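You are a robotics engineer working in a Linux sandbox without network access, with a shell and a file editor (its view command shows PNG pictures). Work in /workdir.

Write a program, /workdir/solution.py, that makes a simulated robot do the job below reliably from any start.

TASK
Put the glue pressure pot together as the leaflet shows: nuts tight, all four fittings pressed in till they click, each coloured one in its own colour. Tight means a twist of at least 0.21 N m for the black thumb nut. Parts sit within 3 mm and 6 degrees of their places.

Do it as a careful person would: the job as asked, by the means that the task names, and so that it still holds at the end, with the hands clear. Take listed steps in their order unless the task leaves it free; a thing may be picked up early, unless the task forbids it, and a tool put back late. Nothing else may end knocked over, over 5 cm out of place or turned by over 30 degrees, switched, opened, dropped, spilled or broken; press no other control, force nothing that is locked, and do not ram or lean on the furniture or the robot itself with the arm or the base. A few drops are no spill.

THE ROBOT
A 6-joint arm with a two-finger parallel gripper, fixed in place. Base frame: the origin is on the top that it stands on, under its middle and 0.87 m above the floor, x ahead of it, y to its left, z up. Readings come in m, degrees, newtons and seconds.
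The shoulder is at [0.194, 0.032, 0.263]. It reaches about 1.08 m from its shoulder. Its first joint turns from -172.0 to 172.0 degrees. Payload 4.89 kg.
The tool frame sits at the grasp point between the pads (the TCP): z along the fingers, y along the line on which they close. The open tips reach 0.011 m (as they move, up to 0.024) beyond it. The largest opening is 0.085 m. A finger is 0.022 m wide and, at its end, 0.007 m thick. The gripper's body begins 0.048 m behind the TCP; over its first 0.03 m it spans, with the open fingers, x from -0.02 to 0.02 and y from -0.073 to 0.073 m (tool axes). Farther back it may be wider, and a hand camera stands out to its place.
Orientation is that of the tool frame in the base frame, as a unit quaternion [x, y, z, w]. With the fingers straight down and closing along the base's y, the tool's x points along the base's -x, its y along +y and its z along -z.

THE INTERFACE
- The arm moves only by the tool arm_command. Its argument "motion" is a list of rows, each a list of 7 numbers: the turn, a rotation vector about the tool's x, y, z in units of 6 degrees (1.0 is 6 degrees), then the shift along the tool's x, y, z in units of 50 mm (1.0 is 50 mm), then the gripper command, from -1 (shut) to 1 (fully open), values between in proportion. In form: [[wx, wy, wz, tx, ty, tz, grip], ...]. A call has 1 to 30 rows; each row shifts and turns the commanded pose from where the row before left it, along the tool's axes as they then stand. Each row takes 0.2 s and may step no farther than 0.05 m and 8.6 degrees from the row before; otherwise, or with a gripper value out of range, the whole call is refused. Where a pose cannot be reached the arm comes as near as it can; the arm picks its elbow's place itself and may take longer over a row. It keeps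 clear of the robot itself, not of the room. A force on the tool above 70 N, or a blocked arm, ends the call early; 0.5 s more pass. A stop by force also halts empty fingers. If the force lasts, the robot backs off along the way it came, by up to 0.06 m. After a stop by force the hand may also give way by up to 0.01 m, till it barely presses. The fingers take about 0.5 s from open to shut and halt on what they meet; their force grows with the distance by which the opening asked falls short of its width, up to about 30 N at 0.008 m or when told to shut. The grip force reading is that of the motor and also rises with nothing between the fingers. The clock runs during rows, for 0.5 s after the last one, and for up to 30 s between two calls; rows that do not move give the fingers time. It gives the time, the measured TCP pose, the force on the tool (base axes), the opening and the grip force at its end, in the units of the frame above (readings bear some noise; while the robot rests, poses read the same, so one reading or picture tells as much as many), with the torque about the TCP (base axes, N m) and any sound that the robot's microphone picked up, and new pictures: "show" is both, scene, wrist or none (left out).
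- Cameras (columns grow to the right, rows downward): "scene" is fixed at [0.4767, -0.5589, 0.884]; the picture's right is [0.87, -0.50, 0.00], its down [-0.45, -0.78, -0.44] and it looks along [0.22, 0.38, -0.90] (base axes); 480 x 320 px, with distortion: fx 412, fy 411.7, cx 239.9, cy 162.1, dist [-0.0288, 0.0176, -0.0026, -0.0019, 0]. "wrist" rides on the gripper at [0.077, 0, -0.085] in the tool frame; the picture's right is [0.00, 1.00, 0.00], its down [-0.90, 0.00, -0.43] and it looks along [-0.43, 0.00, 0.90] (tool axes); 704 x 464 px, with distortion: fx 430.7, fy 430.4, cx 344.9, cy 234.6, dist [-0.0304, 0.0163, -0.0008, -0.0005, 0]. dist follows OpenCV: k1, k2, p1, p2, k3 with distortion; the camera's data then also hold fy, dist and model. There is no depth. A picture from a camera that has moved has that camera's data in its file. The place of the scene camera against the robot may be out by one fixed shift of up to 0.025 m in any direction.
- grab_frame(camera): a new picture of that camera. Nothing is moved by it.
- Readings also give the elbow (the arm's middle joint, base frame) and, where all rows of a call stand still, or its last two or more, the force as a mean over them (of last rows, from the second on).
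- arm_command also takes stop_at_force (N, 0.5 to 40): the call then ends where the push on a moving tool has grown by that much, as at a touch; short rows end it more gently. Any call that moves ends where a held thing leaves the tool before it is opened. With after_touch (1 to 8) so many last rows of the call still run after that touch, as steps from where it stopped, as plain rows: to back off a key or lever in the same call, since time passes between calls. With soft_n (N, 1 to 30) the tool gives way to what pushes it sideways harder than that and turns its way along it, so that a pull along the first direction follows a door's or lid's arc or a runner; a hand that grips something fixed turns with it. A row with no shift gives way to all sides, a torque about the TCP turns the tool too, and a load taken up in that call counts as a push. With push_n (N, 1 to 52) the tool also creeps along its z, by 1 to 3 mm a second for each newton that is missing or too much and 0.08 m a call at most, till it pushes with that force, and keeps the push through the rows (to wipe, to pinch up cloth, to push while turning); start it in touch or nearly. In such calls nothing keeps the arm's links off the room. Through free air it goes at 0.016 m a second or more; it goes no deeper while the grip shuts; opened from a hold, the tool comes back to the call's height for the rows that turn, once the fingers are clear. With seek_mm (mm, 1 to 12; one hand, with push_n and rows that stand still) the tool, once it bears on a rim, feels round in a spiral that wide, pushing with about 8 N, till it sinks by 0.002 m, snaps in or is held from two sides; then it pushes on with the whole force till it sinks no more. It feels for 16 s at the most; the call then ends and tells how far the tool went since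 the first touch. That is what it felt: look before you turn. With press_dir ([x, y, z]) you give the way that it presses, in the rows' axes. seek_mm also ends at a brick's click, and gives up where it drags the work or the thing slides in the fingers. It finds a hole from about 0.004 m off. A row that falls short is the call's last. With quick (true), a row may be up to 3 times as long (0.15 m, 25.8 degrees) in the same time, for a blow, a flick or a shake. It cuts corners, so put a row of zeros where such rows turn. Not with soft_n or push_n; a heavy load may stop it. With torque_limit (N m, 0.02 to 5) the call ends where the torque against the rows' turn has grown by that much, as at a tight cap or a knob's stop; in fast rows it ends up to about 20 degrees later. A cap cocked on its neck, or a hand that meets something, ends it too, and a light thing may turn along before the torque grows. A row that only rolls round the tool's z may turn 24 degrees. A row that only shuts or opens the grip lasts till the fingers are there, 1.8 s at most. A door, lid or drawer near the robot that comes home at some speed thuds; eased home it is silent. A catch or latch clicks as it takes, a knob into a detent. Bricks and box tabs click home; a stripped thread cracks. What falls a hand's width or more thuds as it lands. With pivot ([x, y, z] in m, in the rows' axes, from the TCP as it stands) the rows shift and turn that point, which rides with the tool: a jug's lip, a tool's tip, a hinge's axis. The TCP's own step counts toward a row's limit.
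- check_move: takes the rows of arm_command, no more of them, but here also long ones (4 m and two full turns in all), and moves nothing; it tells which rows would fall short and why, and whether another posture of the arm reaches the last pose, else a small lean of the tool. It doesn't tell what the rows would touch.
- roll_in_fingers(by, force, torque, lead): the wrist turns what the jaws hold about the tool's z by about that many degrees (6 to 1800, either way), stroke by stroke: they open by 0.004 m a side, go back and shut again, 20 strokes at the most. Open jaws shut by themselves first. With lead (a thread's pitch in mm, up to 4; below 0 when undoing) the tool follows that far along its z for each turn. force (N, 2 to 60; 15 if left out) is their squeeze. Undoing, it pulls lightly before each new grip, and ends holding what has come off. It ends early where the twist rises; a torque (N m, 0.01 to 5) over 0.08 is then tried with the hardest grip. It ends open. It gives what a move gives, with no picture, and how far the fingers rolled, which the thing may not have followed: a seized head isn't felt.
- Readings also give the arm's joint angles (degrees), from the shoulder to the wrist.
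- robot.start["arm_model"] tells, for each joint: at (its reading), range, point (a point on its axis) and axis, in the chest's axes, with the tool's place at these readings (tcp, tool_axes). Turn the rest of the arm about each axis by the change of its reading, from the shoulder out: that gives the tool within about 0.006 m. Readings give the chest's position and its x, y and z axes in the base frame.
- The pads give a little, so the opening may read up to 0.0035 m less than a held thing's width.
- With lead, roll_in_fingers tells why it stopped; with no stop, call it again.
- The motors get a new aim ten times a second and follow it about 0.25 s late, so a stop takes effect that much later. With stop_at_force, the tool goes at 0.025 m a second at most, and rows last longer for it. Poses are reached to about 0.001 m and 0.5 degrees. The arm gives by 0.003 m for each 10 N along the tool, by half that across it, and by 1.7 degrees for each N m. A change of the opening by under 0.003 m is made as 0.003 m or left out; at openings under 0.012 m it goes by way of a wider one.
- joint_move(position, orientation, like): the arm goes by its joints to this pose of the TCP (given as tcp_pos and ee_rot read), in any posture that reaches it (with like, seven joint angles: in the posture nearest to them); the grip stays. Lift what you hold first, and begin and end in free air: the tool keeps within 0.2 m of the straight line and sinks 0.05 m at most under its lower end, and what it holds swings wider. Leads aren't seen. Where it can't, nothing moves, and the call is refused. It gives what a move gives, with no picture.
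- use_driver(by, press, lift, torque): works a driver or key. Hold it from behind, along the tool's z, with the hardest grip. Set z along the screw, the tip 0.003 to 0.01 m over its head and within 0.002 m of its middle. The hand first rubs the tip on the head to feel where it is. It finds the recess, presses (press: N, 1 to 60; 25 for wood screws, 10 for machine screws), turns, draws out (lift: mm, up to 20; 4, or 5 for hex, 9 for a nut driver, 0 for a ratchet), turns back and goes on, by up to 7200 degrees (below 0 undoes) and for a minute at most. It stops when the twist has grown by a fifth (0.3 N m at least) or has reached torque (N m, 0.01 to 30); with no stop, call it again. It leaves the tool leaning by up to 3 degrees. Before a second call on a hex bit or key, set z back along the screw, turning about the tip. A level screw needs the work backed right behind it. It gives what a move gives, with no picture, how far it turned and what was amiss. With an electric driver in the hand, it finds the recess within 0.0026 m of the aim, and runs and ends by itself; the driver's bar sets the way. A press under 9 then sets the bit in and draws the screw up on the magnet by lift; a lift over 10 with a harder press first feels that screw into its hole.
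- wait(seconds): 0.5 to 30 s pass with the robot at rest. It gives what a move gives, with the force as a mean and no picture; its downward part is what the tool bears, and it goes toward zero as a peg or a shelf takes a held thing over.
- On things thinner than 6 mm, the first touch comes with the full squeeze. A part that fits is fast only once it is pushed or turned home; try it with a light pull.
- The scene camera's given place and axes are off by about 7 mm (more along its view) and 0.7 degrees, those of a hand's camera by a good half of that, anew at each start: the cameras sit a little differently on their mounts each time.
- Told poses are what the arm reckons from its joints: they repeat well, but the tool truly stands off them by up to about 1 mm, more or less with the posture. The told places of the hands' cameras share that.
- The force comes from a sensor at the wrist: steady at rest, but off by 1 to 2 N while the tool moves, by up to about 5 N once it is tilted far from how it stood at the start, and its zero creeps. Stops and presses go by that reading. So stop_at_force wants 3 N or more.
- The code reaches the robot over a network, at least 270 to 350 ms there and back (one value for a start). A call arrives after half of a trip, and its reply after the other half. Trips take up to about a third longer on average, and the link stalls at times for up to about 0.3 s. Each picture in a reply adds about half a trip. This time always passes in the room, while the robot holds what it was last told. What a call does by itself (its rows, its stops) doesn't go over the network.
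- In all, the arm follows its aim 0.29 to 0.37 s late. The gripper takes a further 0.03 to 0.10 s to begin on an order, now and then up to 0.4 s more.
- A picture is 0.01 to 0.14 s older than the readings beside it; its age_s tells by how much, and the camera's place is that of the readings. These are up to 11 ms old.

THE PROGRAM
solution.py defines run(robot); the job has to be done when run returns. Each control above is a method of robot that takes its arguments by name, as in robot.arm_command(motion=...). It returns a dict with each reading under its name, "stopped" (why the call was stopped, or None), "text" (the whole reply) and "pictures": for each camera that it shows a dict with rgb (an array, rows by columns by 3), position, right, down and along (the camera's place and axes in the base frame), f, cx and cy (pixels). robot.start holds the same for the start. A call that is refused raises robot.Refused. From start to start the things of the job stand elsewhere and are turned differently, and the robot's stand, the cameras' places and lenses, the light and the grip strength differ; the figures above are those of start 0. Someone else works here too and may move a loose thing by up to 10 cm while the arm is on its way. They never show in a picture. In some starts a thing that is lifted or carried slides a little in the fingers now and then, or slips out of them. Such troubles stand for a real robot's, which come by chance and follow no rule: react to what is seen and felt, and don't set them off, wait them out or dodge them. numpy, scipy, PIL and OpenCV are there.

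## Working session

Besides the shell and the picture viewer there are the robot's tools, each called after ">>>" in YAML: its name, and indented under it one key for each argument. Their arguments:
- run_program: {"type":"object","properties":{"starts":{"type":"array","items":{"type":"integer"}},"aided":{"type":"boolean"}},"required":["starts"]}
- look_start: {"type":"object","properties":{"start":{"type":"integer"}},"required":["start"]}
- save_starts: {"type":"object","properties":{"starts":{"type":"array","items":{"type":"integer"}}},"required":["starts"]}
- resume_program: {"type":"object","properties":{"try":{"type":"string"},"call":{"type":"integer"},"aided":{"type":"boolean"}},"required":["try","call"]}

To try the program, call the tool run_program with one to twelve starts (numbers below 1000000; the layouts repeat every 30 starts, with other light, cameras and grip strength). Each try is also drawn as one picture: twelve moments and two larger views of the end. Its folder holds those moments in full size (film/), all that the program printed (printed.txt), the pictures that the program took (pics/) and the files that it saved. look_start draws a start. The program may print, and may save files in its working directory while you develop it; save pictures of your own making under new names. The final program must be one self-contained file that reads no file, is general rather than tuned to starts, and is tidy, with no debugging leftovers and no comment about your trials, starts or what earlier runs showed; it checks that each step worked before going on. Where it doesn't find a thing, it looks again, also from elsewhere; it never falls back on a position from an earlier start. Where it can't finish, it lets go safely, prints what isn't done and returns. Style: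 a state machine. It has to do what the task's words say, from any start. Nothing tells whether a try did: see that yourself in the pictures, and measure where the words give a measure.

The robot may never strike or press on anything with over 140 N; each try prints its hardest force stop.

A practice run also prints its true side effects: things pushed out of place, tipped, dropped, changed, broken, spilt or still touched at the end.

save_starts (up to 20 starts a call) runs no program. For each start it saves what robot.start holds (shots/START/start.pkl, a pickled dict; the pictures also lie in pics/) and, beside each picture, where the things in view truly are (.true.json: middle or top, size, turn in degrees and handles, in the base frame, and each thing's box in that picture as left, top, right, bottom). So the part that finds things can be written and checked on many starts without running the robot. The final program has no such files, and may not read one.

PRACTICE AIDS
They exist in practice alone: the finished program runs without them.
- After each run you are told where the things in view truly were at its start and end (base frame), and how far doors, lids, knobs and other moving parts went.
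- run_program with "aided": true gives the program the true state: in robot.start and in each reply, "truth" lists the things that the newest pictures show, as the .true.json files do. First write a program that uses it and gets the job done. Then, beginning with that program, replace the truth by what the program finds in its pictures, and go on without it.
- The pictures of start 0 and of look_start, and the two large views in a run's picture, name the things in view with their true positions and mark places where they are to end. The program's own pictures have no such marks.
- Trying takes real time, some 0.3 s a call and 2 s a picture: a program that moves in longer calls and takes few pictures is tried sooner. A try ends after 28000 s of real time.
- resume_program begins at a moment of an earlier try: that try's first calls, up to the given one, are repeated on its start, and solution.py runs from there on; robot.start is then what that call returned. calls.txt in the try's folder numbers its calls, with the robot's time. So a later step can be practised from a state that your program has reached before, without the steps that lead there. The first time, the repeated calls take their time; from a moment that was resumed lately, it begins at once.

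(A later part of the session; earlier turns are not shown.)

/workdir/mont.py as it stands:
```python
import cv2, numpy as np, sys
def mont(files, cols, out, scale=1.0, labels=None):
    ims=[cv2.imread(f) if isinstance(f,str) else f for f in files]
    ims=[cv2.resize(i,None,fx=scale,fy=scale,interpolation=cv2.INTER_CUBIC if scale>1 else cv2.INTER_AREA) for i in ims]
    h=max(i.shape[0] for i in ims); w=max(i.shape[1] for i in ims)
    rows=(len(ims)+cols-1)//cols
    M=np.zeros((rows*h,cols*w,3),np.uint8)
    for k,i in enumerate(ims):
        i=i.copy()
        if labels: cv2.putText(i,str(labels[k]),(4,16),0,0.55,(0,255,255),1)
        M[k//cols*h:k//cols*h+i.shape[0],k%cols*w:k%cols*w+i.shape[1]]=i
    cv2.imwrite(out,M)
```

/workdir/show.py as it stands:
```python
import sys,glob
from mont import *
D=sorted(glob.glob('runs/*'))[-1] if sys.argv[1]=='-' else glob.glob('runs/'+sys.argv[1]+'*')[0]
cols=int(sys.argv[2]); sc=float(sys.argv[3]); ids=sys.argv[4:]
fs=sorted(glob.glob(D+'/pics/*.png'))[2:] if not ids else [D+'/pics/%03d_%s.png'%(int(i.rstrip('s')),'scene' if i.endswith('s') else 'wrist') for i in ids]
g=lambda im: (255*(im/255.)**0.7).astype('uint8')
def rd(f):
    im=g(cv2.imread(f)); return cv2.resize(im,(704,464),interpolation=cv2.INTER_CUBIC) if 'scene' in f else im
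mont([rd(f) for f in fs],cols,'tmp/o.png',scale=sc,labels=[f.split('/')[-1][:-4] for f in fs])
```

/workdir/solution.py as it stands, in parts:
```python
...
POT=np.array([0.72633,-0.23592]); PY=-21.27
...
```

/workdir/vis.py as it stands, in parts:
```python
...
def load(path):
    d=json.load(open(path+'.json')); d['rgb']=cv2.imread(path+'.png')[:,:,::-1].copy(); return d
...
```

View /workdir/tmp/o.png

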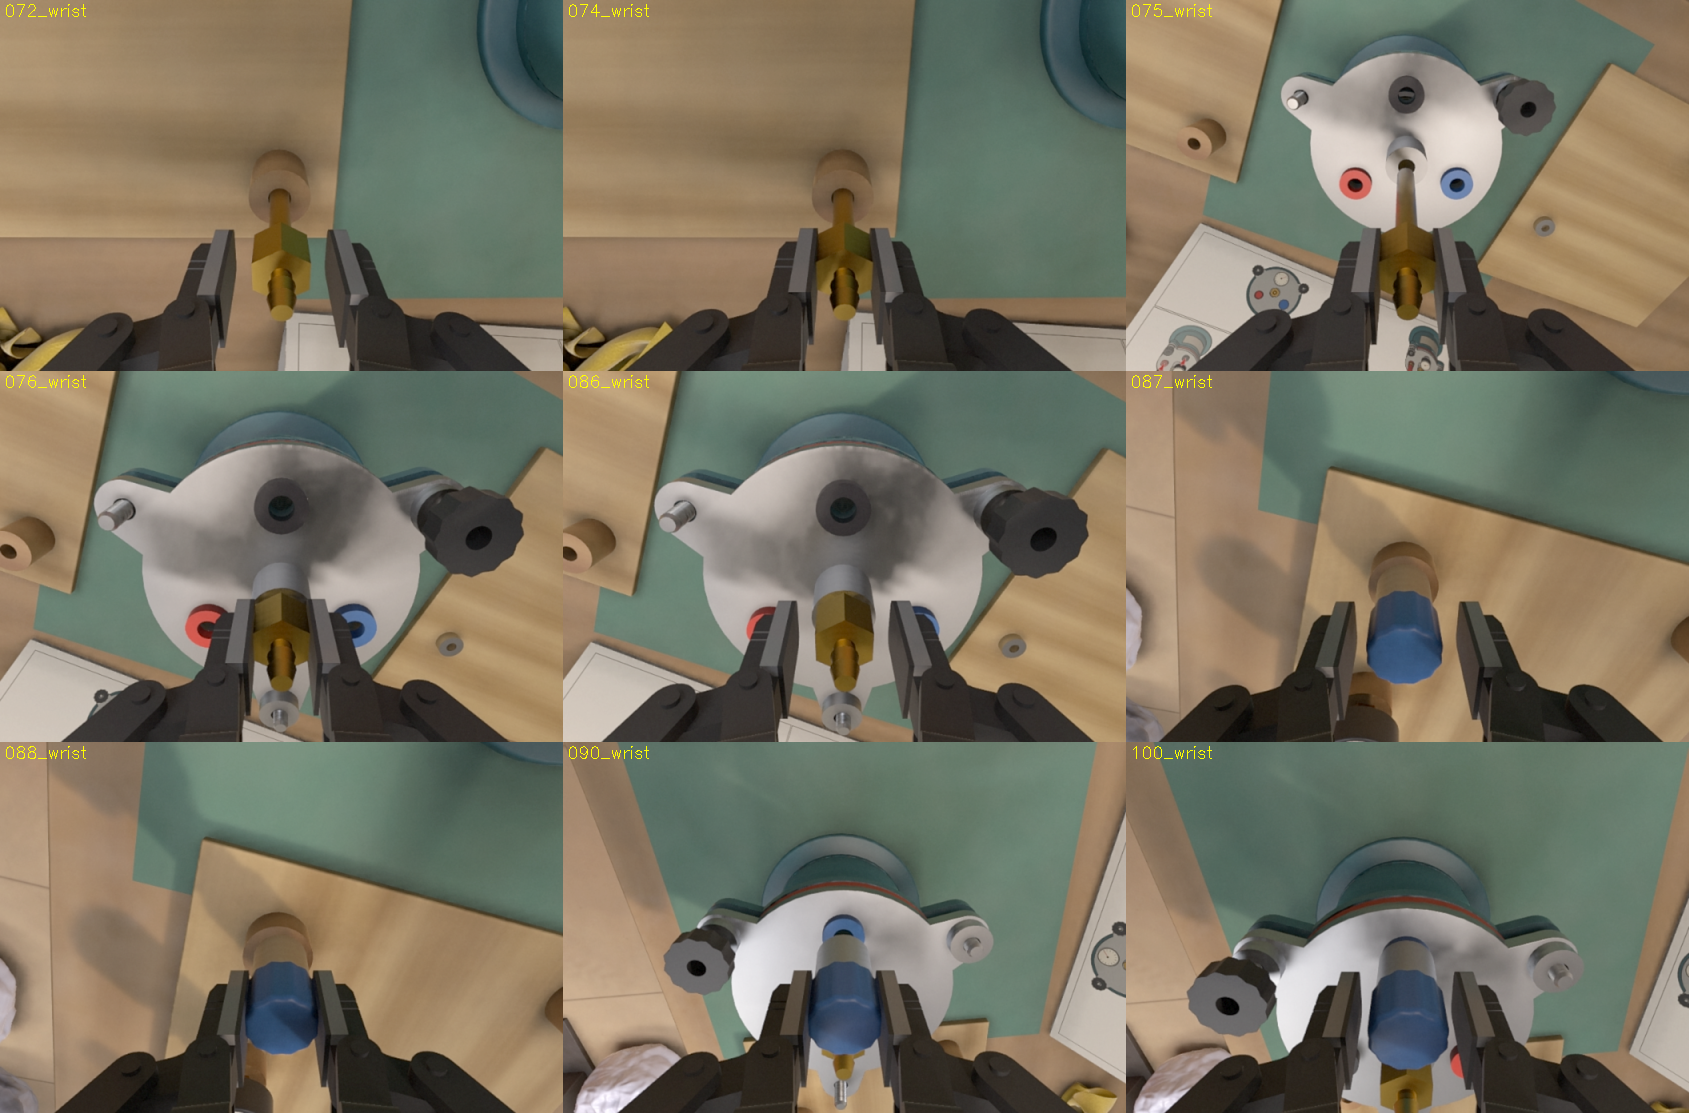

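```bash
mkdir -p /workdir/src; cd /workdir; python - <<'EOF'
import pickle
d=pickle.load(open('shots/3/start.pkl','rb'))
print({k:(v if k not in('pictures','text') else '...') for k,v in d.items()})
print({k:(v if k!='rgb' else v.shape) for k,v in d['pictures']['wrist'].items()})
import json,glob
names={}
for s in range(30):
    t=json.load(open(f'shots/{s}/pics/000_scene.true.json'))['things']
    print(s,[(x['name'][-8:],x['foot_top_z'][0]) for x in t if x['name'] in('pressure pot','pressure pot lid')],end=' ')
EOF
python show.py 005 3 0.8; ls runs/005_start0/pics | grep png | tr '\n' ' '
```

```text
{'stopped': None, 'text': '...', 't': 0.0, 'tcp_pos': [0.4201, -0.2186, 0.2032], 'ee_rot': [0.0, 1.0, 0.0, 0.0], 'wrist_force': [0.0, 0.0, 0.0], 'wrist_torque': [0.0, 0.0, 0.0], 'gripper_width': 0.0851, 'grasp_force': 0.1, 'joint angles': [-49.8, -1.1, 0.0, 129.4, 128.2, 90.0, -49.8], 'elbow': [0.06, 0.0108, 0.6878], 'chest position': [-0.0, -0.0, 0.2631], 'chest axes': [[1.0, 0.0002, 0.0], [-0.0002, 1.0, 0.0], [0.0, 0.0, 1.0]], 'pictures': '...', 'arm_model': {'at': [-49.83, -1.11, 0.0, 129.38, 128.25, 90.01, -49.84], 'range': [[-170.0, 170.0], [-95.0, 112.0], [0.0, 0.0], [2.0, 164.0], [-66.0, 273.0], [-170.0, 170.0], [-175.0, 175.0]], 'point': [[0.06, 0.0, 0.0], [0.1654, 0.089, 0.0], [0.1654, 0.089, 0.0], [0.06, 0.0108, 0.425], [0.2586, -0.2244, 0.1822], [0.3556, -0.1424, 0.1822], [0.4201, -0.2188, 0.0822]], 'axis': [[0.0, 0.0, 1.0], [0.7641, 0.6451, 0.0], [0.0, 0.0, 0.0], [0.7641, 0.6451, 0.0], [-0.7641, -0.6451, 0.0], [-0.6451, 0.7641, 0.0003], [-0.0003, 0.0002, -1.0]], 'slides': [False, False, False, False, False, False, False], 'tcp': [0.42, -0.2188, -0.0599], 'tool_axes': [[-1.0, -0.0002, 0.0003], [-0.0002, 1.0, 0.0002], [-0.0003, 0.0002, -1.0]]}}
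{'position': array([ 0.3438, -0.2187,  0.2871]), 'right': array([-6.e-04,  1.e+00,  6.e-04]), 'down': array([9.024e-01, 2.000e-04, 4.309e-01]), 'along': array([ 4.309e-01,  7.000e-04, -9.024e-01]), 'f': 430.7, 'cx': 344.9, 'cy': 234.6, 'fy': 430.4, 'dist': array([-0.0304,  0.0163, -0.0008, -0.0005,  0.    ]), 'model': 'radial', 'age_s': 0.084, 'rgb': (464, 704, 3)}
0 [('sure pot', -0.13), (' pot lid', -0.122)] 1 [('sure pot', -0.13), (' pot lid', -0.122)] 2 [('sure pot', -0.13), (' pot lid', -0.122)] 3 [('sure pot', -0.13), (' pot lid', -0.122)] 4 [('sure pot', -0.13), (' pot lid', -0.122)] 5 [('sure pot', -0.13), (' pot lid', -0.122)] 6 [('sure pot', -0.13), (' pot lid', -0.122)] 7 [('sure pot', -0.13), (' pot lid', -0.122)] 8 [('sure pot', -0.13), (' pot lid', -0.122)] 9 [('sure pot', -0.13), (' pot lid', -0.122)] 10 [('sure pot', -0.13), (' pot lid', -0.122)] 11 [('sure pot', -0.13), (' pot lid', -0.122)] 12 [('sure pot', -0.13), (' pot lid', -0.122)] 13 [('sure pot', -0.13), (' pot lid', -0.122)] 14 [('sure pot', -0.13), (' pot lid', -0.122)] 15 [('sure pot', -0.13), (' pot lid', -0.122)] 16 [('sure pot', -0.13), (' pot lid', -0.122)] 17 [('sure pot', -0.13), (' pot lid', -0.122)] 18 [('sure pot', -0.13), (' pot lid', -0.122)] 19 [('sure pot', -0.13), (' pot lid', -0.122)] 20 [('sure pot', -0.13), (' pot lid', -0.122)] 21 [('sure pot', -0.13), (' pot lid', -0.122)] 22 [('sure pot', -0.13), (' pot lid', -0.122)] 23 [('sure pot', -0.13), (' pot lid', -0.122)] 24 [('sure pot', -0.13), (' pot lid', -0.122)] 25 [('sure pot', -0.13), (' pot lid', -0.122)] 26 [('sure pot', -0.13), (' pot lid', -0.122)] 27 [('sure pot', -0.13), (' pot lid', -0.122)] 28 [('sure pot', -0.13), (' pot lid', -0.122)] 29 [('sure pot', -0.13), (' pot lid', -0.122)] 000_scene.png 000_wrist.png 005_wrist.png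 008_wrist.png 012_wrist.png 015_wrist.png 019_wrist.png 024_wrist.png 028_wrist.png 032_wrist.png 035_wrist.png 040_wrist.png 044_wrist.png 048_wrist.png 051_wrist.png 055_wrist.png 059_wrist.png 062_wrist.png 070_wrist.png 076_wrist.png 082_wrist.png 088_wrist.png 094_wrist.png 100_wrist.png 106_wrist.png 144_scene.png 144_wrist.png 145_scene.png 145_wrist.png 146_scene.png 146_wrist.png 147_scene.png 147_wrist.png 148_scene.png 148_wrist.png 149_scene.png 149_wrist.png 
```

```bash
cd /workdir; cat > src/core0.py <<'EOF'
import math, pickle, json
import numpy as np, cv2
from scipy.spatial.transform import Rotation
MM = 1e-3
UP = np.array([0.0, 0.0, 1.0])
FLIP = np.diag([-1.0, 1.0, -1.0])

def turn(vector):
    return cv2.Rodrigues(np.asarray(vector, float))[0]
def turn_of(matrix):
    return Rotation.from_matrix(matrix).as_rotvec()
def about_z(degrees):
    return turn(UP * math.radians(degrees))
def heading(degrees):
    return about_z(degrees)[:, 0]
def wrap(degrees, period=360.0):
    return (degrees + period / 2) % period - period / 2
def align(a, b):
    axis = np.cross(a, b)
    size = np.linalg.norm(axis)
    return np.zeros(3) if size < 1e-9 else axis / size * math.atan2(size, a @ b)
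def hand(yaw, lean=0.0, toward=None):
    side = heading((yaw if toward is None else toward) - 90)
    return turn(side * math.radians(lean)) @ about_z(yaw) @ FLIP
def split(rot):
    lean = align(-UP, rot[:, 2])
    flat = turn(-lean) @ rot @ FLIP
    return math.degrees(math.atan2(flat[1, 0], flat[0, 0])), lean
def tip(width):
    return np.interp(width / MM, [17, 30, 42, 64, 85], [24, 23.4, 22, 18, 11]) * MM

class Kinematics:
    def __init__(self, start):
        model = start['arm_model']
        self.used = [i for i, a in enumerate(model['axis']) if np.any(a)]
        self.at = np.radians(model['at'])[self.used]
        self.limits = np.radians(model['range'])[self.used]
        self.points = np.array(model['point'])[self.used] + start['chest position']
        self.axes = np.array(model['axis'])[self.used]
        self.axes /= np.linalg.norm(self.axes, axis=1)[:, None]
        self.tcp = np.array(model['tcp']) + start['chest position']
        self.tool = Rotation.from_matrix(np.array(model['tool_axes']).T).as_matrix()
    def forward(self, q):
        rot, shift, points, axes = np.eye(3), np.zeros(3), [], []
        for point, axis, angle in zip(self.points, self.axes, q - self.at):
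            points.append(rot @ point + shift)
            axes.append(rot @ axis)
            step = turn(axis * angle)
            shift, rot = rot @ (point - step @ point) + shift, rot @ step
        return rot @ self.tcp + shift, rot @ self.tool, np.array(points), np.array(axes)
    def bearing(self, pos):
        d = pos - self.points[0]
        return math.degrees(math.atan2(d[1], d[0]))
    def solve(self, pos, rot):
        q = self.at.copy()
        q[0] += math.radians(self.bearing(pos) - self.bearing(self.tcp))
        q[1:4] = np.radians([40, 95, 140])
        q[5] += q[0] - self.at[0] - math.radians(split(rot)[0] - split(self.tool)[0])
        for _ in range(30):
            p, r, points, axes = self.forward(q)
            error = np.r_[pos - p, 0.3 * cv2.Rodrigues(rot @ r.T)[0].ravel()]
            if error @ error < 1e-7:
                q[5] = wrap(q[5], 2 * math.pi)
                margin = np.radians([3, 3, 10, 3, 3, 8])
                inside = np.all((q > self.limits[:, 0] + margin) & (q < self.limits[:, 1] - margin))
                return q if inside else None
            jac = np.r_[np.cross(axes, p - points).T, 0.3 * axes.T]
            step = np.linalg.solve(jac.T @ jac + 1e-5 * np.eye(6), jac.T @ error)
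            q += step * min(1.0, 0.4 / np.abs(step).max())
            q[2] = max(q[2], self.limits[2, 0])
        return None

def box_points(x0, x1, y0, y1, z0, z1, pitch):
    grid = [np.linspace(a, b, max(2, round((b - a) / pitch) + 1)) for a, b in ((x0, x1), (y0, y1), (z0, z1))]
    points = np.stack(np.meshgrid(*grid), -1).reshape(-1, 3)
    return points[np.any((points == [x0, y0, z0]) | (points == [x1, y1, z1]), axis=1)]
def hand_boxes(width):
    half, end = width / MM / 2, tip(width) / MM
    boxes = [(-20, 20, -73, 73, -78, -48, 12), (-42, 42, -45, 45, -200, -78, 20),
             (-55, -42, -20, 20, -120, -80, 12), (42, 96, -23, 23, -112, -68, 12)]
    for side in (-1, 1):
        for x, out, z0, z1, pitch in ((11, 7, end - 10, end, 5), (11, 13, -20, end - 10, 7), (18, 35, -48, -20, 12)):
            boxes.append((-x, x, *sorted((side * half, side * (half + out))), z0, z1, pitch))
    return boxes
_HP = {}
def hand_points(width):
    k = round(width / MM)
    if k not in _HP: _HP[k] = np.concatenate([box_points(*box) for box in hand_boxes(width)]) * MM
    return _HP[k]
def clearance(points, columns):
    """columns: x, y, r_in, r_out, top"""
    points = points[points[:, 2] < columns[:, 4].max() + 0.02]
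    if not len(points): return 0.02
    radial = np.hypot(points[:, None, 0] - columns[:, 0], points[:, None, 1] - columns[:, 1])
    aside = np.maximum(radial - columns[:, 3], columns[:, 2] - radial)
    above = points[:, None, 2] - columns[:, 4]
    gap = np.hypot(np.maximum(aside, 0), np.maximum(above, 0)) + np.minimum(np.maximum(aside, above), 0)
    return min(0.02, gap.min())

class Arm:
    def __init__(self, robot):
        self.robot = robot
        self.kin = Kinematics(robot.start)
        self.width = robot.start['gripper_width']
        self.read(robot.start)
        self.pos, self.rot = self.at.copy(), self.at_rot.copy()
    def read(self, reply):
        self.reply = reply
        self.at = np.array(reply['tcp_pos'], float)
        self.at_rot = Rotation.from_quat(reply['ee_rot']).as_matrix()
        self.joints = np.radians(reply['joint angles'])[self.kin.used]
        return reply
    def adopt(self):
        self.pos, self.rot = self.at.copy(), self.at_rot.copy()
    def row(self, pos, rot):
        row = [*np.degrees(turn_of(self.rot.T @ rot)) / 6, *self.rot.T @ (pos - self.pos) / 0.05,
               np.clip(self.width / 0.0425 - 1, -1, 1)]
        self.pos, self.rot = pos, rot
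        return [float(v) for v in row]
    def rows(self, pos, rot=None, step=0.04, spin=None):
        rot = self.rot if rot is None else rot
        start, (yaw0, lean0), (yaw1, lean1) = self.pos, split(self.rot), split(rot)
        swing = wrap(yaw1 - yaw0)
        if spin is not None:
            swing = spin + wrap(swing - spin)
        angle = abs(swing) + math.degrees(np.linalg.norm(lean1 - lean0))
        count = max(1, math.ceil(np.linalg.norm(pos - start) / step), math.ceil(angle / 8))
        return [self.row(start + (pos - start) * s, turn(lean0 + (lean1 - lean0) * s) @ hand(yaw0 + swing * s))
                for s in np.arange(1, count + 1) / count]
    def rest(self, count=2):
        return [self.row(self.pos, self.rot) for _ in range(count)]
    def run(self, rows, show='none', **options):
        while rows:
            part, rows = rows[:30], rows[30:]
            self.read(self.robot.arm_command(motion=part, show='none' if rows else show, **options))
            if self.reply['stopped']:
                break
        return self.reply
    def travel(self, pos, rot, level, show='none'):
        q = self.kin.solve(pos, rot)
        spin = None if q is None else math.degrees((q[0] - self.joints[0]) - (q[5] - self.joints[5]))
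        rows = []
        if self.pos[2] < level - MM: rows += self.rows(np.r_[self.pos[:2], level], step=0.03)
        rows += self.rows(np.r_[pos[:2], max(level, pos[2])], rot, spin=spin)
        if pos[2] < level - MM: rows += self.rows(pos, step=0.03)
        self.run(rows + self.rest(), show)
        if self.reply['stopped'] or np.linalg.norm(self.at - self.pos) > 4 * MM:
            print('TRAVEL FAIL', self.pos.round(4), self.at, self.reply['text'])
            self.adopt()
            return False
        return True
    def feel(self, shift, force, step=2 * MM, show='none'):
        start = self.pos
        way = shift / np.linalg.norm(shift)
        self.run(self.rows(start + shift, step=step), show, stop_at_force=force)
        if self.reply['stopped']:
            self.pos = start + way * ((self.at - start) @ way)
        return bool(self.reply['stopped'])
    def grip(self, width, show='none'):
        self.width = width
        return self.run(self.rest(), show)
EOF
cat > src/aided.py <<'EOF'
# name: truth name, height, radius, width, open, hold, tip, bbox offset
P = dict(
 strainer=('strainer',76,18,36,50,70,64),
 gasket=('gasket',8,63.5,8.3,20,5,3.5),
 lid=('pot lid',30,13,26,38,22,14),
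 washer=('washer',8,11,22,36,5,2),
 nut=('nut',17,15,30,44,11,6),
 riser=('riser',107,12,21,36,80,74),
 blue=('blue',59,13,26,40,47,37),
 gauge=('gauge',43,20,40,54,33,23),
 red=('red safety',47,10,18,32,33,21))
CAM=np.array([0.0767,0,-0.0845]); AL=np.array([-0.4303,0,0.9027])
SKIP=('t:','tcp_pos','ee_rot','wrist_','gripper_w','grasp_f','joint angles','elbow','joints allow','chest','mean force')
LOG=[]
def run(robot):
    a=Arm(robot); kin=a.kin
    world={}
    def upd(r):
        for x in r.get('truth',[]):
            key=x['name']
            if 'washer' in key or 'nut' in key: continue
            world[key]=x
    def rep(tag,name=None):
        r=a.reply; upd(r)
        txt=' / '.join(l[:70] for l in r['text'].split('\n') if not l.startswith(SKIP))
        t=[x for x in r.get('truth',[]) if name and P[name][0] in x['name']]
        t=sorted(t,key=lambda x:np.linalg.norm(np.array(x['centre'])-a.at))[:1]
        print('%-14s t%.0f'%(tag,r['t']),'err',((a.at-a.pos)/MM).round(1),'F',r['wrist_force'],'w',r['gripper_width'],r['grasp_force'],txt,
              *[('| %s yaw %s tilt %s inhand %s'%(x['centre'],x['yaw'],x['tilt'],(a.at_rot.T@(x['centre']-a.at)/MM).round(0))) for x in t])
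        if r.get('pictures'):
            LOG.append(dict(tag=tag,name=name,reply=r)); 
        return t[0] if t else None
    def get(s): return [x for k,x in world.items() if k==s or (s in k and 'leaflet' not in k and s!='pressure pot')][0]
    def look(target,yaw,dist,lean=0.0,tag='look',name=None,level=0.1):
        for dy in (0,20,-20,40,-40):
          for dl in (0,10,20,30,40):
            R=hand(yaw+dy,lean+dl); p=np.array(target)-R@(AL*dist+CAM)
            if kin.solve(p,R) is not None:
                a.travel(p,R,min(level,max(p[2],a.pos[2])),'wrist'); return rep(tag,name)
        print('no view',tag)
    upd(robot.start)
    try:
        job(a,kin,world,rep,get,look,robot)
    finally:
        for e in LOG:
            e['reply']={k:v for k,v in e['reply'].items()}
            for c in e['reply']['pictures'].values(): c['rgb']=cv2.imencode('.png',c['rgb'])[1]
        pickle.dump(LOG,open('log.pkl','wb'))
def job(a,kin,world,rep,get,look,robot):
    pot=get('pressure pot'); PY=pot['yaw']; POT=np.array(pot['centre'])+heading(PY-90)*0.0095; POT[2]=0
    a.width=0.085
    look(POT+[0,0,-0.06],-20,0.42,-15,'surveypot')
    look(np.array(get('fittings board')['centre']),-35,0.36,-10,'surveyfit')
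    look(np.array(get('lid board')['centre']),-10,0.40,-20,'surveylid')
    lid=get('pot lid'); L=np.array(lid['centre'])+heading(lid['yaw']-90)*0.012
    for yaw,d,lean in ((-10,0.19,-20),(-130,0.2,0),(-50,0.24,10),(40,0.2,0),(130,0.2,-10)):
        look(L,yaw,d,lean,'cal',level=0.0)
    look(POT+[0,0,-0.04],PY+90,0.25,5,'potlabel',level=0.12)
    look(POT+[0,0,-0.02],-20,0.2,-20,'pot',level=0.06)
    look(POT+[0,0,-0.02],-130,0.2,-10,'pot',level=0.06)
    on=lambda r,ang,z: POT+heading(PY+ang)*r*MM+UP*z*MM
    fixed=[[0,0,-1,9,-0.122]]+[[*on(76,g,0)[:2],-1,0.004,0.0074] for g in (90,210,330)]+[[*POT[:2],0.05,0.0545,-0.02],[*POT[:2],0.05,0.064,-0.025]]
    boards={k:get(P[k][0]) for k in ('strainer','riser','blue','gauge','red')}
    cols={k:[*x['centre'][:2],-1,P[k][2]*MM,x['foot_top_z'][1]] for k,x in boards.items()}
    fixed+=[[*x['centre'][:2],-1,0.016,-0.092 if k=='riser' else -0.106] for k,x in boards.items() if k!='strainer']
    steps=[('strainer',on(0,0,-116),-20),('gasket',on(0,0,-25),-20),('lid',on(0,0,-17),7.4)]+[('washer',on(76,g,-9),7.4) for g in (90,210,330)]+[('nut',on(76,g,6.3),7.4) for g in (90,210,330)]+[('tight',0,0),('riser',on(0,0,-58),13),('blue',on(40,150,-15),-3),('gauge',on(40,270,-15),-3),('red',on(40,30,-15),-3)]
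    LB=np.array(get('lid board')['centre']); level=0.05
    for name,goal,entry in steps:
        if name=='tight':
            for torque in (0.1,0.32,0.32):
                for g in (90,210,330):
                    a.width=0.044
                    a.travel(on(76,g,-1+6)+UP*tip(0.03),hand(-20),0.06)
                    a.read(robot.roll_in_fingers(by=600,force=20,torque=torque,lead=1.25)); a.adopt(); rep('tight%.2f'%torque)
            look(POT,-20,0.22,-10,'tightened','lid',level=0.08)
            continue
        _,H,RAD,W,OPEN,HOLD,TIP=P[name]; W*=MM; OPEN*=MM
        for attempt in range(3):
            a.width=OPEN
            if name in('washer','nut'):
                look(LB,-20,0.33,-15,'find',level=level)
                c=[x for x in a.reply['truth'] if P[name][0] in x['name'] and x['centre'][2]<-0.05]
                if not c: print('none'); break
                x=c[0]
            else: x=get(P[name][0])
            cen=np.array(x['centre'])
            y=look(cen+UP*H*MM/2,kin.bearing(cen),0.28 if name in('gasket','lid') else 0.21,-5,'near',name,level=level)
            x=y or x
            if x['tilt']>10: print('LYING',x); break
            base=np.array(x['centre'])-UP*H*MM/2; base[2]=x['foot_top_z'][0]
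            if name=='lid': base+=heading(x['yaw']-90)*0.012
            obst=np.array(fixed+[c for k,c in cols.items() if k!=name])
            best=None; bear=kin.bearing(base)
            cands=[]
            for lean in range(0,41,4):
                for dy in range(-180,180,15):
                    if name=='gasket':
                        if lean>20: continue
                        R=hand(bear+dy,lean,bear); pt=base+heading(bear+dy+90)*0.0593
                        cost=lean*0.5+2*abs(math.degrees(math.asin(R[2,1])))+abs(wrap(dy-90))*0.02
                    else:
                        yaw=bear+dy
                        if name=='lid': yaw=x['yaw']+90+dy
                        if name=='riser':
                            if dy%60: continue
                            yaw=x['yaw']+30+dy
                        R=hand(yaw,lean); pt=base; cost=lean+abs(dy)*0.03
                    pos=pt+UP*HOLD*MM+R[:,2]*((HOLD-TIP)*MM-tip(W))
                    cands.append((cost,pos,R))
            def clear(pos,R,w,obst): return clearance(pos+hand_points(w)@R.T,obst)
            for cost,pos,R in sorted(cands,key=lambda c:c[0]):
                if name=='gasket': pos=pos+UP*max(0,-0.121-(pos+hand_points(OPEN)@R.T)[:,2].min())
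                if clear(pos,R,OPEN,obst[1:])<0.003 or kin.solve(pos,R) is None: continue
                per={'lid':360,'gauge':360,'riser':60,'red':60}.get(name,15)
                opts=[]
                for sp in np.arange(0,360,per)+PY-x['yaw']:
                    Z=about_z(sp); p2=goal+Z@(pos-base); R2=Z@R; q=kin.solve(p2,R2)
                    if q is None: continue
                    if name=='nut' and q[5]>math.radians(-110): continue
                    c=clear(p2+UP*(0.004 if name=='gasket' else 0),R2,W+0.008,obst[(1 if name!='gasket' else 1):(4 if name=='gasket' else None)])
                    opts.append((-min(c,0.008)/MM+abs(wrap(sp))*0.005,c,p2,R2))
                if opts and min(opts,key=lambda o:o[0])[1]>0.002: best=(pos,R,*min(opts,key=lambda o:o[0])[1:]); break
            if best is None: print('no plan',name); break
            pos,R,c,p2,R2=best
            print('PLAN',name,'yaw %.0f lean %.0f'%(split(R)[0],np.degrees(np.linalg.norm(split(R)[1]))),'-> yaw %.0f clear %.1f'%(split(R2)[0],c/MM))
            a.travel(pos+UP*((H-TIP)*MM+0.012),R,min(level,a.pos[2]),'wrist'); y=rep('pre',name)
            if y is None or np.linalg.norm(np.array(y['centre'])-x['centre'])>0.003: print('MOVED'); continue
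            a.feel(pos-a.pos,6,step=0.005); rep('at')
            a.grip(0,'wrist'); y=rep('grip',name)
            if a.reply['gripper_width']<W-0.005: print('EMPTY'); a.grip(OPEN); continue
            hover=p2+UP*(entry*MM-goal[2]+0.008)
            if name=='strainer': hover=p2+UP*0.104
            a.run(a.rows(a.pos+UP*(0.04 if name=='riser' else 0.025),step=0.015),'wrist'); rep('lift',name)
            lv=max(level-0.024+(pos-base)[2],hover[2]) if name!='gasket' else 0.06
            a.travel(hover,R2,lv,'wrist'); y=rep('hover',name)
            if a.reply['gripper_width']<W-0.005 or a.reply['stopped']:
                print('LOST'); a.grip(OPEN); a.run(a.rest(4),'both'); rep('lost',name); print(a.reply['truth']); continue
            if y is not None:
                d=np.array(y['centre'])-(goal+hover-p2+UP*H*MM/2+(heading(PY+90)*0.012 if name=='lid' else 0))
                if np.linalg.norm(d)>0.0022 or y['tilt']>2: 
                    print('SLID',(d/MM).round(1),y['tilt']); a.run(a.rows(a.pos-d)); p2=p2-d
            a.feel(p2-UP*0.004-a.pos,4,step=0.004); rep('down %.1f'%((a.at[2]-p2[2])/MM))
            if a.at[2]-p2[2]>0.004 and name!='gasket':
                a.run(a.rest(3),push_n=8,seek_mm=4,press_dir=[float(v) for v in a.rot.T@-UP]); a.adopt(); rep('SEEK %.1f'%((a.at[2]-p2[2])/MM)); print(a.reply['text'])
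                if a.at[2]-p2[2]>0.002: a.feel(UP*(p2[2]-0.004-a.pos[2]),6,step=0.004); rep('down %.1f'%((a.at[2]-p2[2])/MM))
            if name in('riser','blue','gauge','red'):
                a.feel(-UP*0.013,32,step=0.001); rep('press %.1f'%((a.at[2]-p2[2])/MM))
            if name=='nut':
                a.run([[0,0,20/6,0,0,0,-1]]*13,push_n=5,torque_limit=0.15); a.adopt(); rep('start %.1f'%((a.at[2]-p2[2])/MM))
                a.feel(UP*0.003,4,step=0.001); rep('pull %.1f'%((a.at[2]-p2[2])/MM))
                a.read(robot.roll_in_fingers(by=1650,force=15,lead=1.25)); a.adopt(); rep('roll %.1f'%((a.at[2]-p2[2])/MM))
            a.grip(W+0.008,'wrist'); rep('open',name)
            cols.pop(name,None)
            top=goal[2]+H*MM-(0.0073 if name=='nut' else 0)
            if name=='lid': fixed+=[[*POT[:2],-1,0.013,0.013],[*POT[:2],-1,0.064,-0.009]]
            elif name not in('gasket','washer','strainer'): fixed.append([*goal[:2],-1,RAD*MM,top])
            level=max(level,top+0.04)
            a.run(a.rows(np.r_[a.pos[:2],max(level,a.pos[2]+0.03)],step=0.02))
            look(goal+UP*H*MM if name!='strainer' else POT-UP*0.03,-20,0.24,-10,'check',name,level=level)
            break
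    a.run(a.rest(),'both'); rep('end')
EOF
cat src/core0.py src/aided.py > solution.py; python -c "import solution"
```

```text
(no output)
```

>>> run_program:
  starts: [1]
  aided: true

```text
start 1: the program crashed; ended at 4 s after 1 calls; force stops 0; side effects: none; picture: runs/012_start1/film.png
truly, at the start (base frame, m): pressure pot middle [0.73, -0.197, -0.061], turned -30.0 degrees; glue strainer middle [0.854, -0.348, -0.084], turned -45.0 degrees; lid gasket middle [0.981, -0.412, -0.118], turned -45.0 degrees; pressure pot lid middle [0.55, 0.028, -0.107], turned -43.0 degrees; thick washer middle [0.595, -0.119, -0.118], turned -43.0 degrees; thick washer middle [0.637, -0.074, -0.118], turned -43.0 degrees; thick washer middle [0.679, -0.028, -0.118], turned -43.0 degrees; black thumb nut middle [0.413, -0.038, -0.113], turned -43.0 degrees; black thumb nut middle [0.463, -0.085, -0.113], turned -43.0 degrees; black thumb nut middle [0.512, -0.131, -0.113], turned -43.0 degrees; blue air regulator middle [0.798, -0.412, -0.089], turned -45.0 degrees; black pressure gauge middle [0.858, -0.472, -0.097], turned -45.0 degrees; red safety valve middle [0.918, -0.532, -0.095], turned -45.0 degrees; brass riser pipe middle [0.914, -0.288, -0.068], turned -45.0 degrees; lid board middle [0.543, -0.03, -0.126], turned -43.0 degrees
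truly, at the end (base frame, m): pressure pot middle [0.73, -0.197, -0.061], turned -30.0 degrees; glue strainer middle [0.854, -0.348, -0.084], turned -45.0 degrees; lid gasket middle [0.981, -0.412, -0.118], turned -45.0 degrees; pressure pot lid middle [0.55, 0.028, -0.107], turned -43.0 degrees; thick washer middle [0.595, -0.119, -0.118], turned -43.0 degrees; thick washer middle [0.637, -0.074, -0.118], turned -43.0 degrees; thick washer middle [0.679, -0.028, -0.118], turned -43.0 degrees; black thumb nut middle [0.512, -0.131, -0.113], turned -43.0 degrees; brass riser pipe middle [0.914, -0.288, -0.068], turned -45.0 degrees; pressure pot leaflet middle [0.959, 0.006, 0.003], turned -46.0 degrees; lid board middle [0.543, -0.03, -0.126], turned -43.0 degrees
surveypot      t4 err [ 0.1  0.  -0.1] F [1.1, -0.9, -0.8] w 0.0851 0.0 
Traceback (most recent call last):
  File "solution.py", line 204, in run
    job(a,kin,world,rep,get,look,robot)
    ~~~^^^^^^^^^^^^^^^^^^^^^^^^^^^^^^^^
  File "solution.py", line 214, in job
    look(np.array(get('fittings board')['centre']),-35,0.36,-10,'surveyfit')
                  ~~~^^^^^^^^^^^^^^^^^^
  File "solution.py", line 194, in get
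    def get(s): return [x for k,x in world.items() if k==s or (s in k and 'leaflet' not in k and s!='pressure pot')][0]
                       ~~~~~~~~~~~~~~~~~~~~~~~~~~~~~~~~~~~~~~~~~~~~~~~~~~~~~~~~~~~~~~~~~~~~~~~~~~~~~~~~~~~~~~~~~~~~~^^^
IndexError: list index out of range
```

```bash
cd /workdir; ls runs/012*; cut -c1-230 runs/012*/printed.txt
```

```text
calls.txt
film
film.png
log.pkl
pics
printed.txt
solution.py
surveypot      t4 err [ 0.1  0.  -0.1] F [1.1, -0.9, -0.8] w 0.0851 0.0 
Traceback (most recent call last):
  File "solution.py", line 204, in run
    job(a,kin,world,rep,get,look,robot)
    ~~~^^^^^^^^^^^^^^^^^^^^^^^^^^^^^^^^
  File "solution.py", line 214, in job
    look(np.array(get('fittings board')['centre']),-35,0.36,-10,'surveyfit')
                  ~~~^^^^^^^^^^^^^^^^^^
  File "solution.py", line 194, in get
    def get(s): return [x for k,x in world.items() if k==s or (s in k and 'leaflet' not in k and s!='pressure pot')][0]
                       ~~~~~~~~~~~~~~~~~~~~~~~~~~~~~~~~~~~~~~~~~~~~~~~~~~~~~~~~~~~~~~~~~~~~~~~~~~~~~~~~~~~~~~~~~~~~~^^^
IndexError: list index out of range
```

```bash
cd /workdir; sed -i "s/look(np.array(get('fittings board')\['centre'\]),-35/look(np.array([0.89,-0.41,-0.11]),-35/; s/look(np.array(get('lid board')\['centre'\]),-10/look(np.array([0.54,-0.03,-0.12]),-10/; s/LB=np.array(get('lid board')\['centre'\])/LB=np.array([0.54,-0.04,-0.12])/" src/aided.py; cat src/core0.py src/aided.py > solution.py
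```

```text
(no output)
```

>>> run_program:
  starts: [1]
  aided: true

```text
start 1: the program ran to its end; ended at 962 s after 185 calls; force stops 0; side effects: none; picture: runs/013_start1/film.png
truly, at the start (base frame, m): pressure pot middle [0.73, -0.197, -0.061], turned -30.0 degrees; glue strainer middle [0.854, -0.348, -0.084], turned -45.0 degrees; lid gasket middle [0.981, -0.412, -0.118], turned -45.0 degrees; pressure pot lid middle [0.55, 0.028, -0.107], turned -43.0 degrees; thick washer middle [0.595, -0.119, -0.118], turned -43.0 degrees; thick washer middle [0.637, -0.074, -0.118], turned -43.0 degrees; thick washer middle [0.679, -0.028, -0.118], turned -43.0 degrees; black thumb nut middle [0.413, -0.038, -0.113], turned -43.0 degrees; black thumb nut middle [0.463, -0.085, -0.113], turned -43.0 degrees; black thumb nut middle [0.512, -0.131, -0.113], turned -43.0 degrees; blue air regulator middle [0.798, -0.412, -0.089], turned -45.0 degrees; black pressure gauge middle [0.858, -0.472, -0.097], turned -45.0 degrees; red safety valve middle [0.918, -0.532, -0.095], turned -45.0 degrees; brass riser pipe middle [0.914, -0.288, -0.068], turned -45.0 degrees; lid board middle [0.543, -0.03, -0.126], turned -43.0 degrees
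truly, at the end (base frame, m): pressure pot middle [0.729, -0.197, -0.061], turned -30.0 degrees; pressure pot lid middle [0.731, -0.195, -0.002], turned -30.0 degrees; thick washer middle [0.762, -0.27, -0.005], turned -104.0 degrees; black thumb nut middle [0.762, -0.139, 0.007], turned 2.0 degrees; black thumb nut middle [0.648, -0.205, 0.007], turned 37.0 degrees; black thumb nut middle [0.762, -0.27, 0.007], turned 39.0 degrees; blue air regulator middle [0.705, -0.171, 0.014], turned -45.0 degrees; black pressure gauge middle [0.705, -0.24, 0.007], turned -30.0 degrees; red safety valve middle [0.765, -0.205, 0.008], turned -165.0 degrees; brass riser pipe middle [0.725, -0.205, -0.005], turned -30.0 degrees; pressure pot leaflet middle [0.959, 0.006, 0.003], turned -46.0 degrees; fittings board middle [0.918, -0.412, -0.111], turned -45.0 degrees; lid board middle [0.544, -0.03, -0.126], turned -43.0 degrees
2 -0.  10.8] F [-0.5, 0.4, 0.1] w 0.0481 0.0  | [0.705, -0.24, 0.007] yaw -30.0 tilt 0 inhand [ 1. -0. 23.]
check          t916 err [-0.   0.1 -0.2] F [0.2, -0.4, -0.3] w 0.0481 0.1  | [0.705, -0.24, 0.007] yaw -30.0 tilt 0 inhand [-30.  -1. 153.]
near           t920 err [-1.1 -0.4 -0.6] F [-1.5, 1.2, 0.5] w 0.0318 0.1  | [0.918, -0.532, -0.095] yaw -45.0 tilt 0 inhand [ -9.   1. 127.]
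PLAN red yaw -32 lean 28 -> yaw -137 clear 2.8
pre            t923 err [-0.8 -0.1 -0.5] F [-1.5, 1.7, 0.8] w 0.0318 0.0  | [0.918, -0.532, -0.095] yaw -45.0 tilt 0 inhand [21.  0. 53.]
at             t926 err [-0.5 -0.2 -0.9] F [-1.9, 1.5, 0.5] w 0.0318 0.2 
grip           t928 err [-0.4 -0.2 -0.8] F [-1.3, 1.9, 1.0] w 0.0192 35.9  | [0.918, -0.532, -0.095] yaw -45.0 tilt 0 inhand [ 4.  0. 19.]
lift           t929 err [-0.6 -0.3 -0.9] F [-1.7, 1.7, 0.1] w 0.0192 35.5  | [0.917, -0.532, -0.071] yaw -45.0 tilt 0 inhand [ 5. -0. 20.]
hover          t936 err [ 0.5 -0.2  0. ] F [1.5, 1.1, 0.6] w 0.0181 36.0  | [0.765, -0.206, 0.029] yaw -160.0 tilt 0 inhand [ 4.  0. 20.]
down 8.9       t938 err [0.8 0.7 0. ] F [1.7, 1.8, -0.5] w 0.0181 36.1 stopped in row 6: the force on the tool changed by as much as was aske
SEEK -0.2      t947 err [0. 0. 0.] F [3.2, 1.6, 1.4] w 0.0178 35.5 the tool went since the first touch: [-0.0013, -0.0002, 0.0003] / stopped in row 3: it sank and bears again, or is held from two sides; 
t: 946.7
tcp_pos: [0.7686, -0.201, 0.0284]
ee_rot: [0.906, 0.35, -0.219, 0.087]
wrist_force: [3.2, 1.6, 1.4]
mean force: [1.15, 2.99, 7.15]
wrist_torque: [-0.05, 0.17, -0.05]
gripper_width: 0.0178
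grasp_force: 35.5
joint angles: [-18.7, 58.9, 0.0, 64.4, 109.5, 113.8, 122.0]
elbow: [0.4071, -0.11, 0.483]
joints allow a turn about the tool's z of: [50.0, -290.0]
the tool went since the first touch: [-0.0013, -0.0002, 0.0003]
chest position: [-0.0002, -0.0, 0.2631]
chest axes: [[1.0, -0.0001, 0.0], [0.0001, 1.0, 0.0], [0.0, 0.0, 1.0]]
stopped in row 3: it sank and bears again, or is held from two sides; the commanded pose is now the measured one
press -2.0     t950 err [ 1.2  0.3 11.2] F [-9.3, 3.4, 29.0] w 0.0178 36.2 heard: snap
open           t953 err [ 1.2  0.3 11.2] F [1.4, 0.6, 0.5] w 0.0263 0.0  | [0.765, -0.205, 0.008] yaw -165.0 tilt 0 inhand [ 3. -0. 19.]
check          t960 err [ 0.7  0.6 -0.7] F [0.2, 0.4, -1.1] w 0.0263 0.1  | [0.765, -0.205, 0.008] yaw -165.0 tilt 0 inhand [-29.  -1. 155.]
end            t961 err [ 0.7  0.7 -0.8] F [0.2, 0.1, -1.1] w 0.0263 0.1
```

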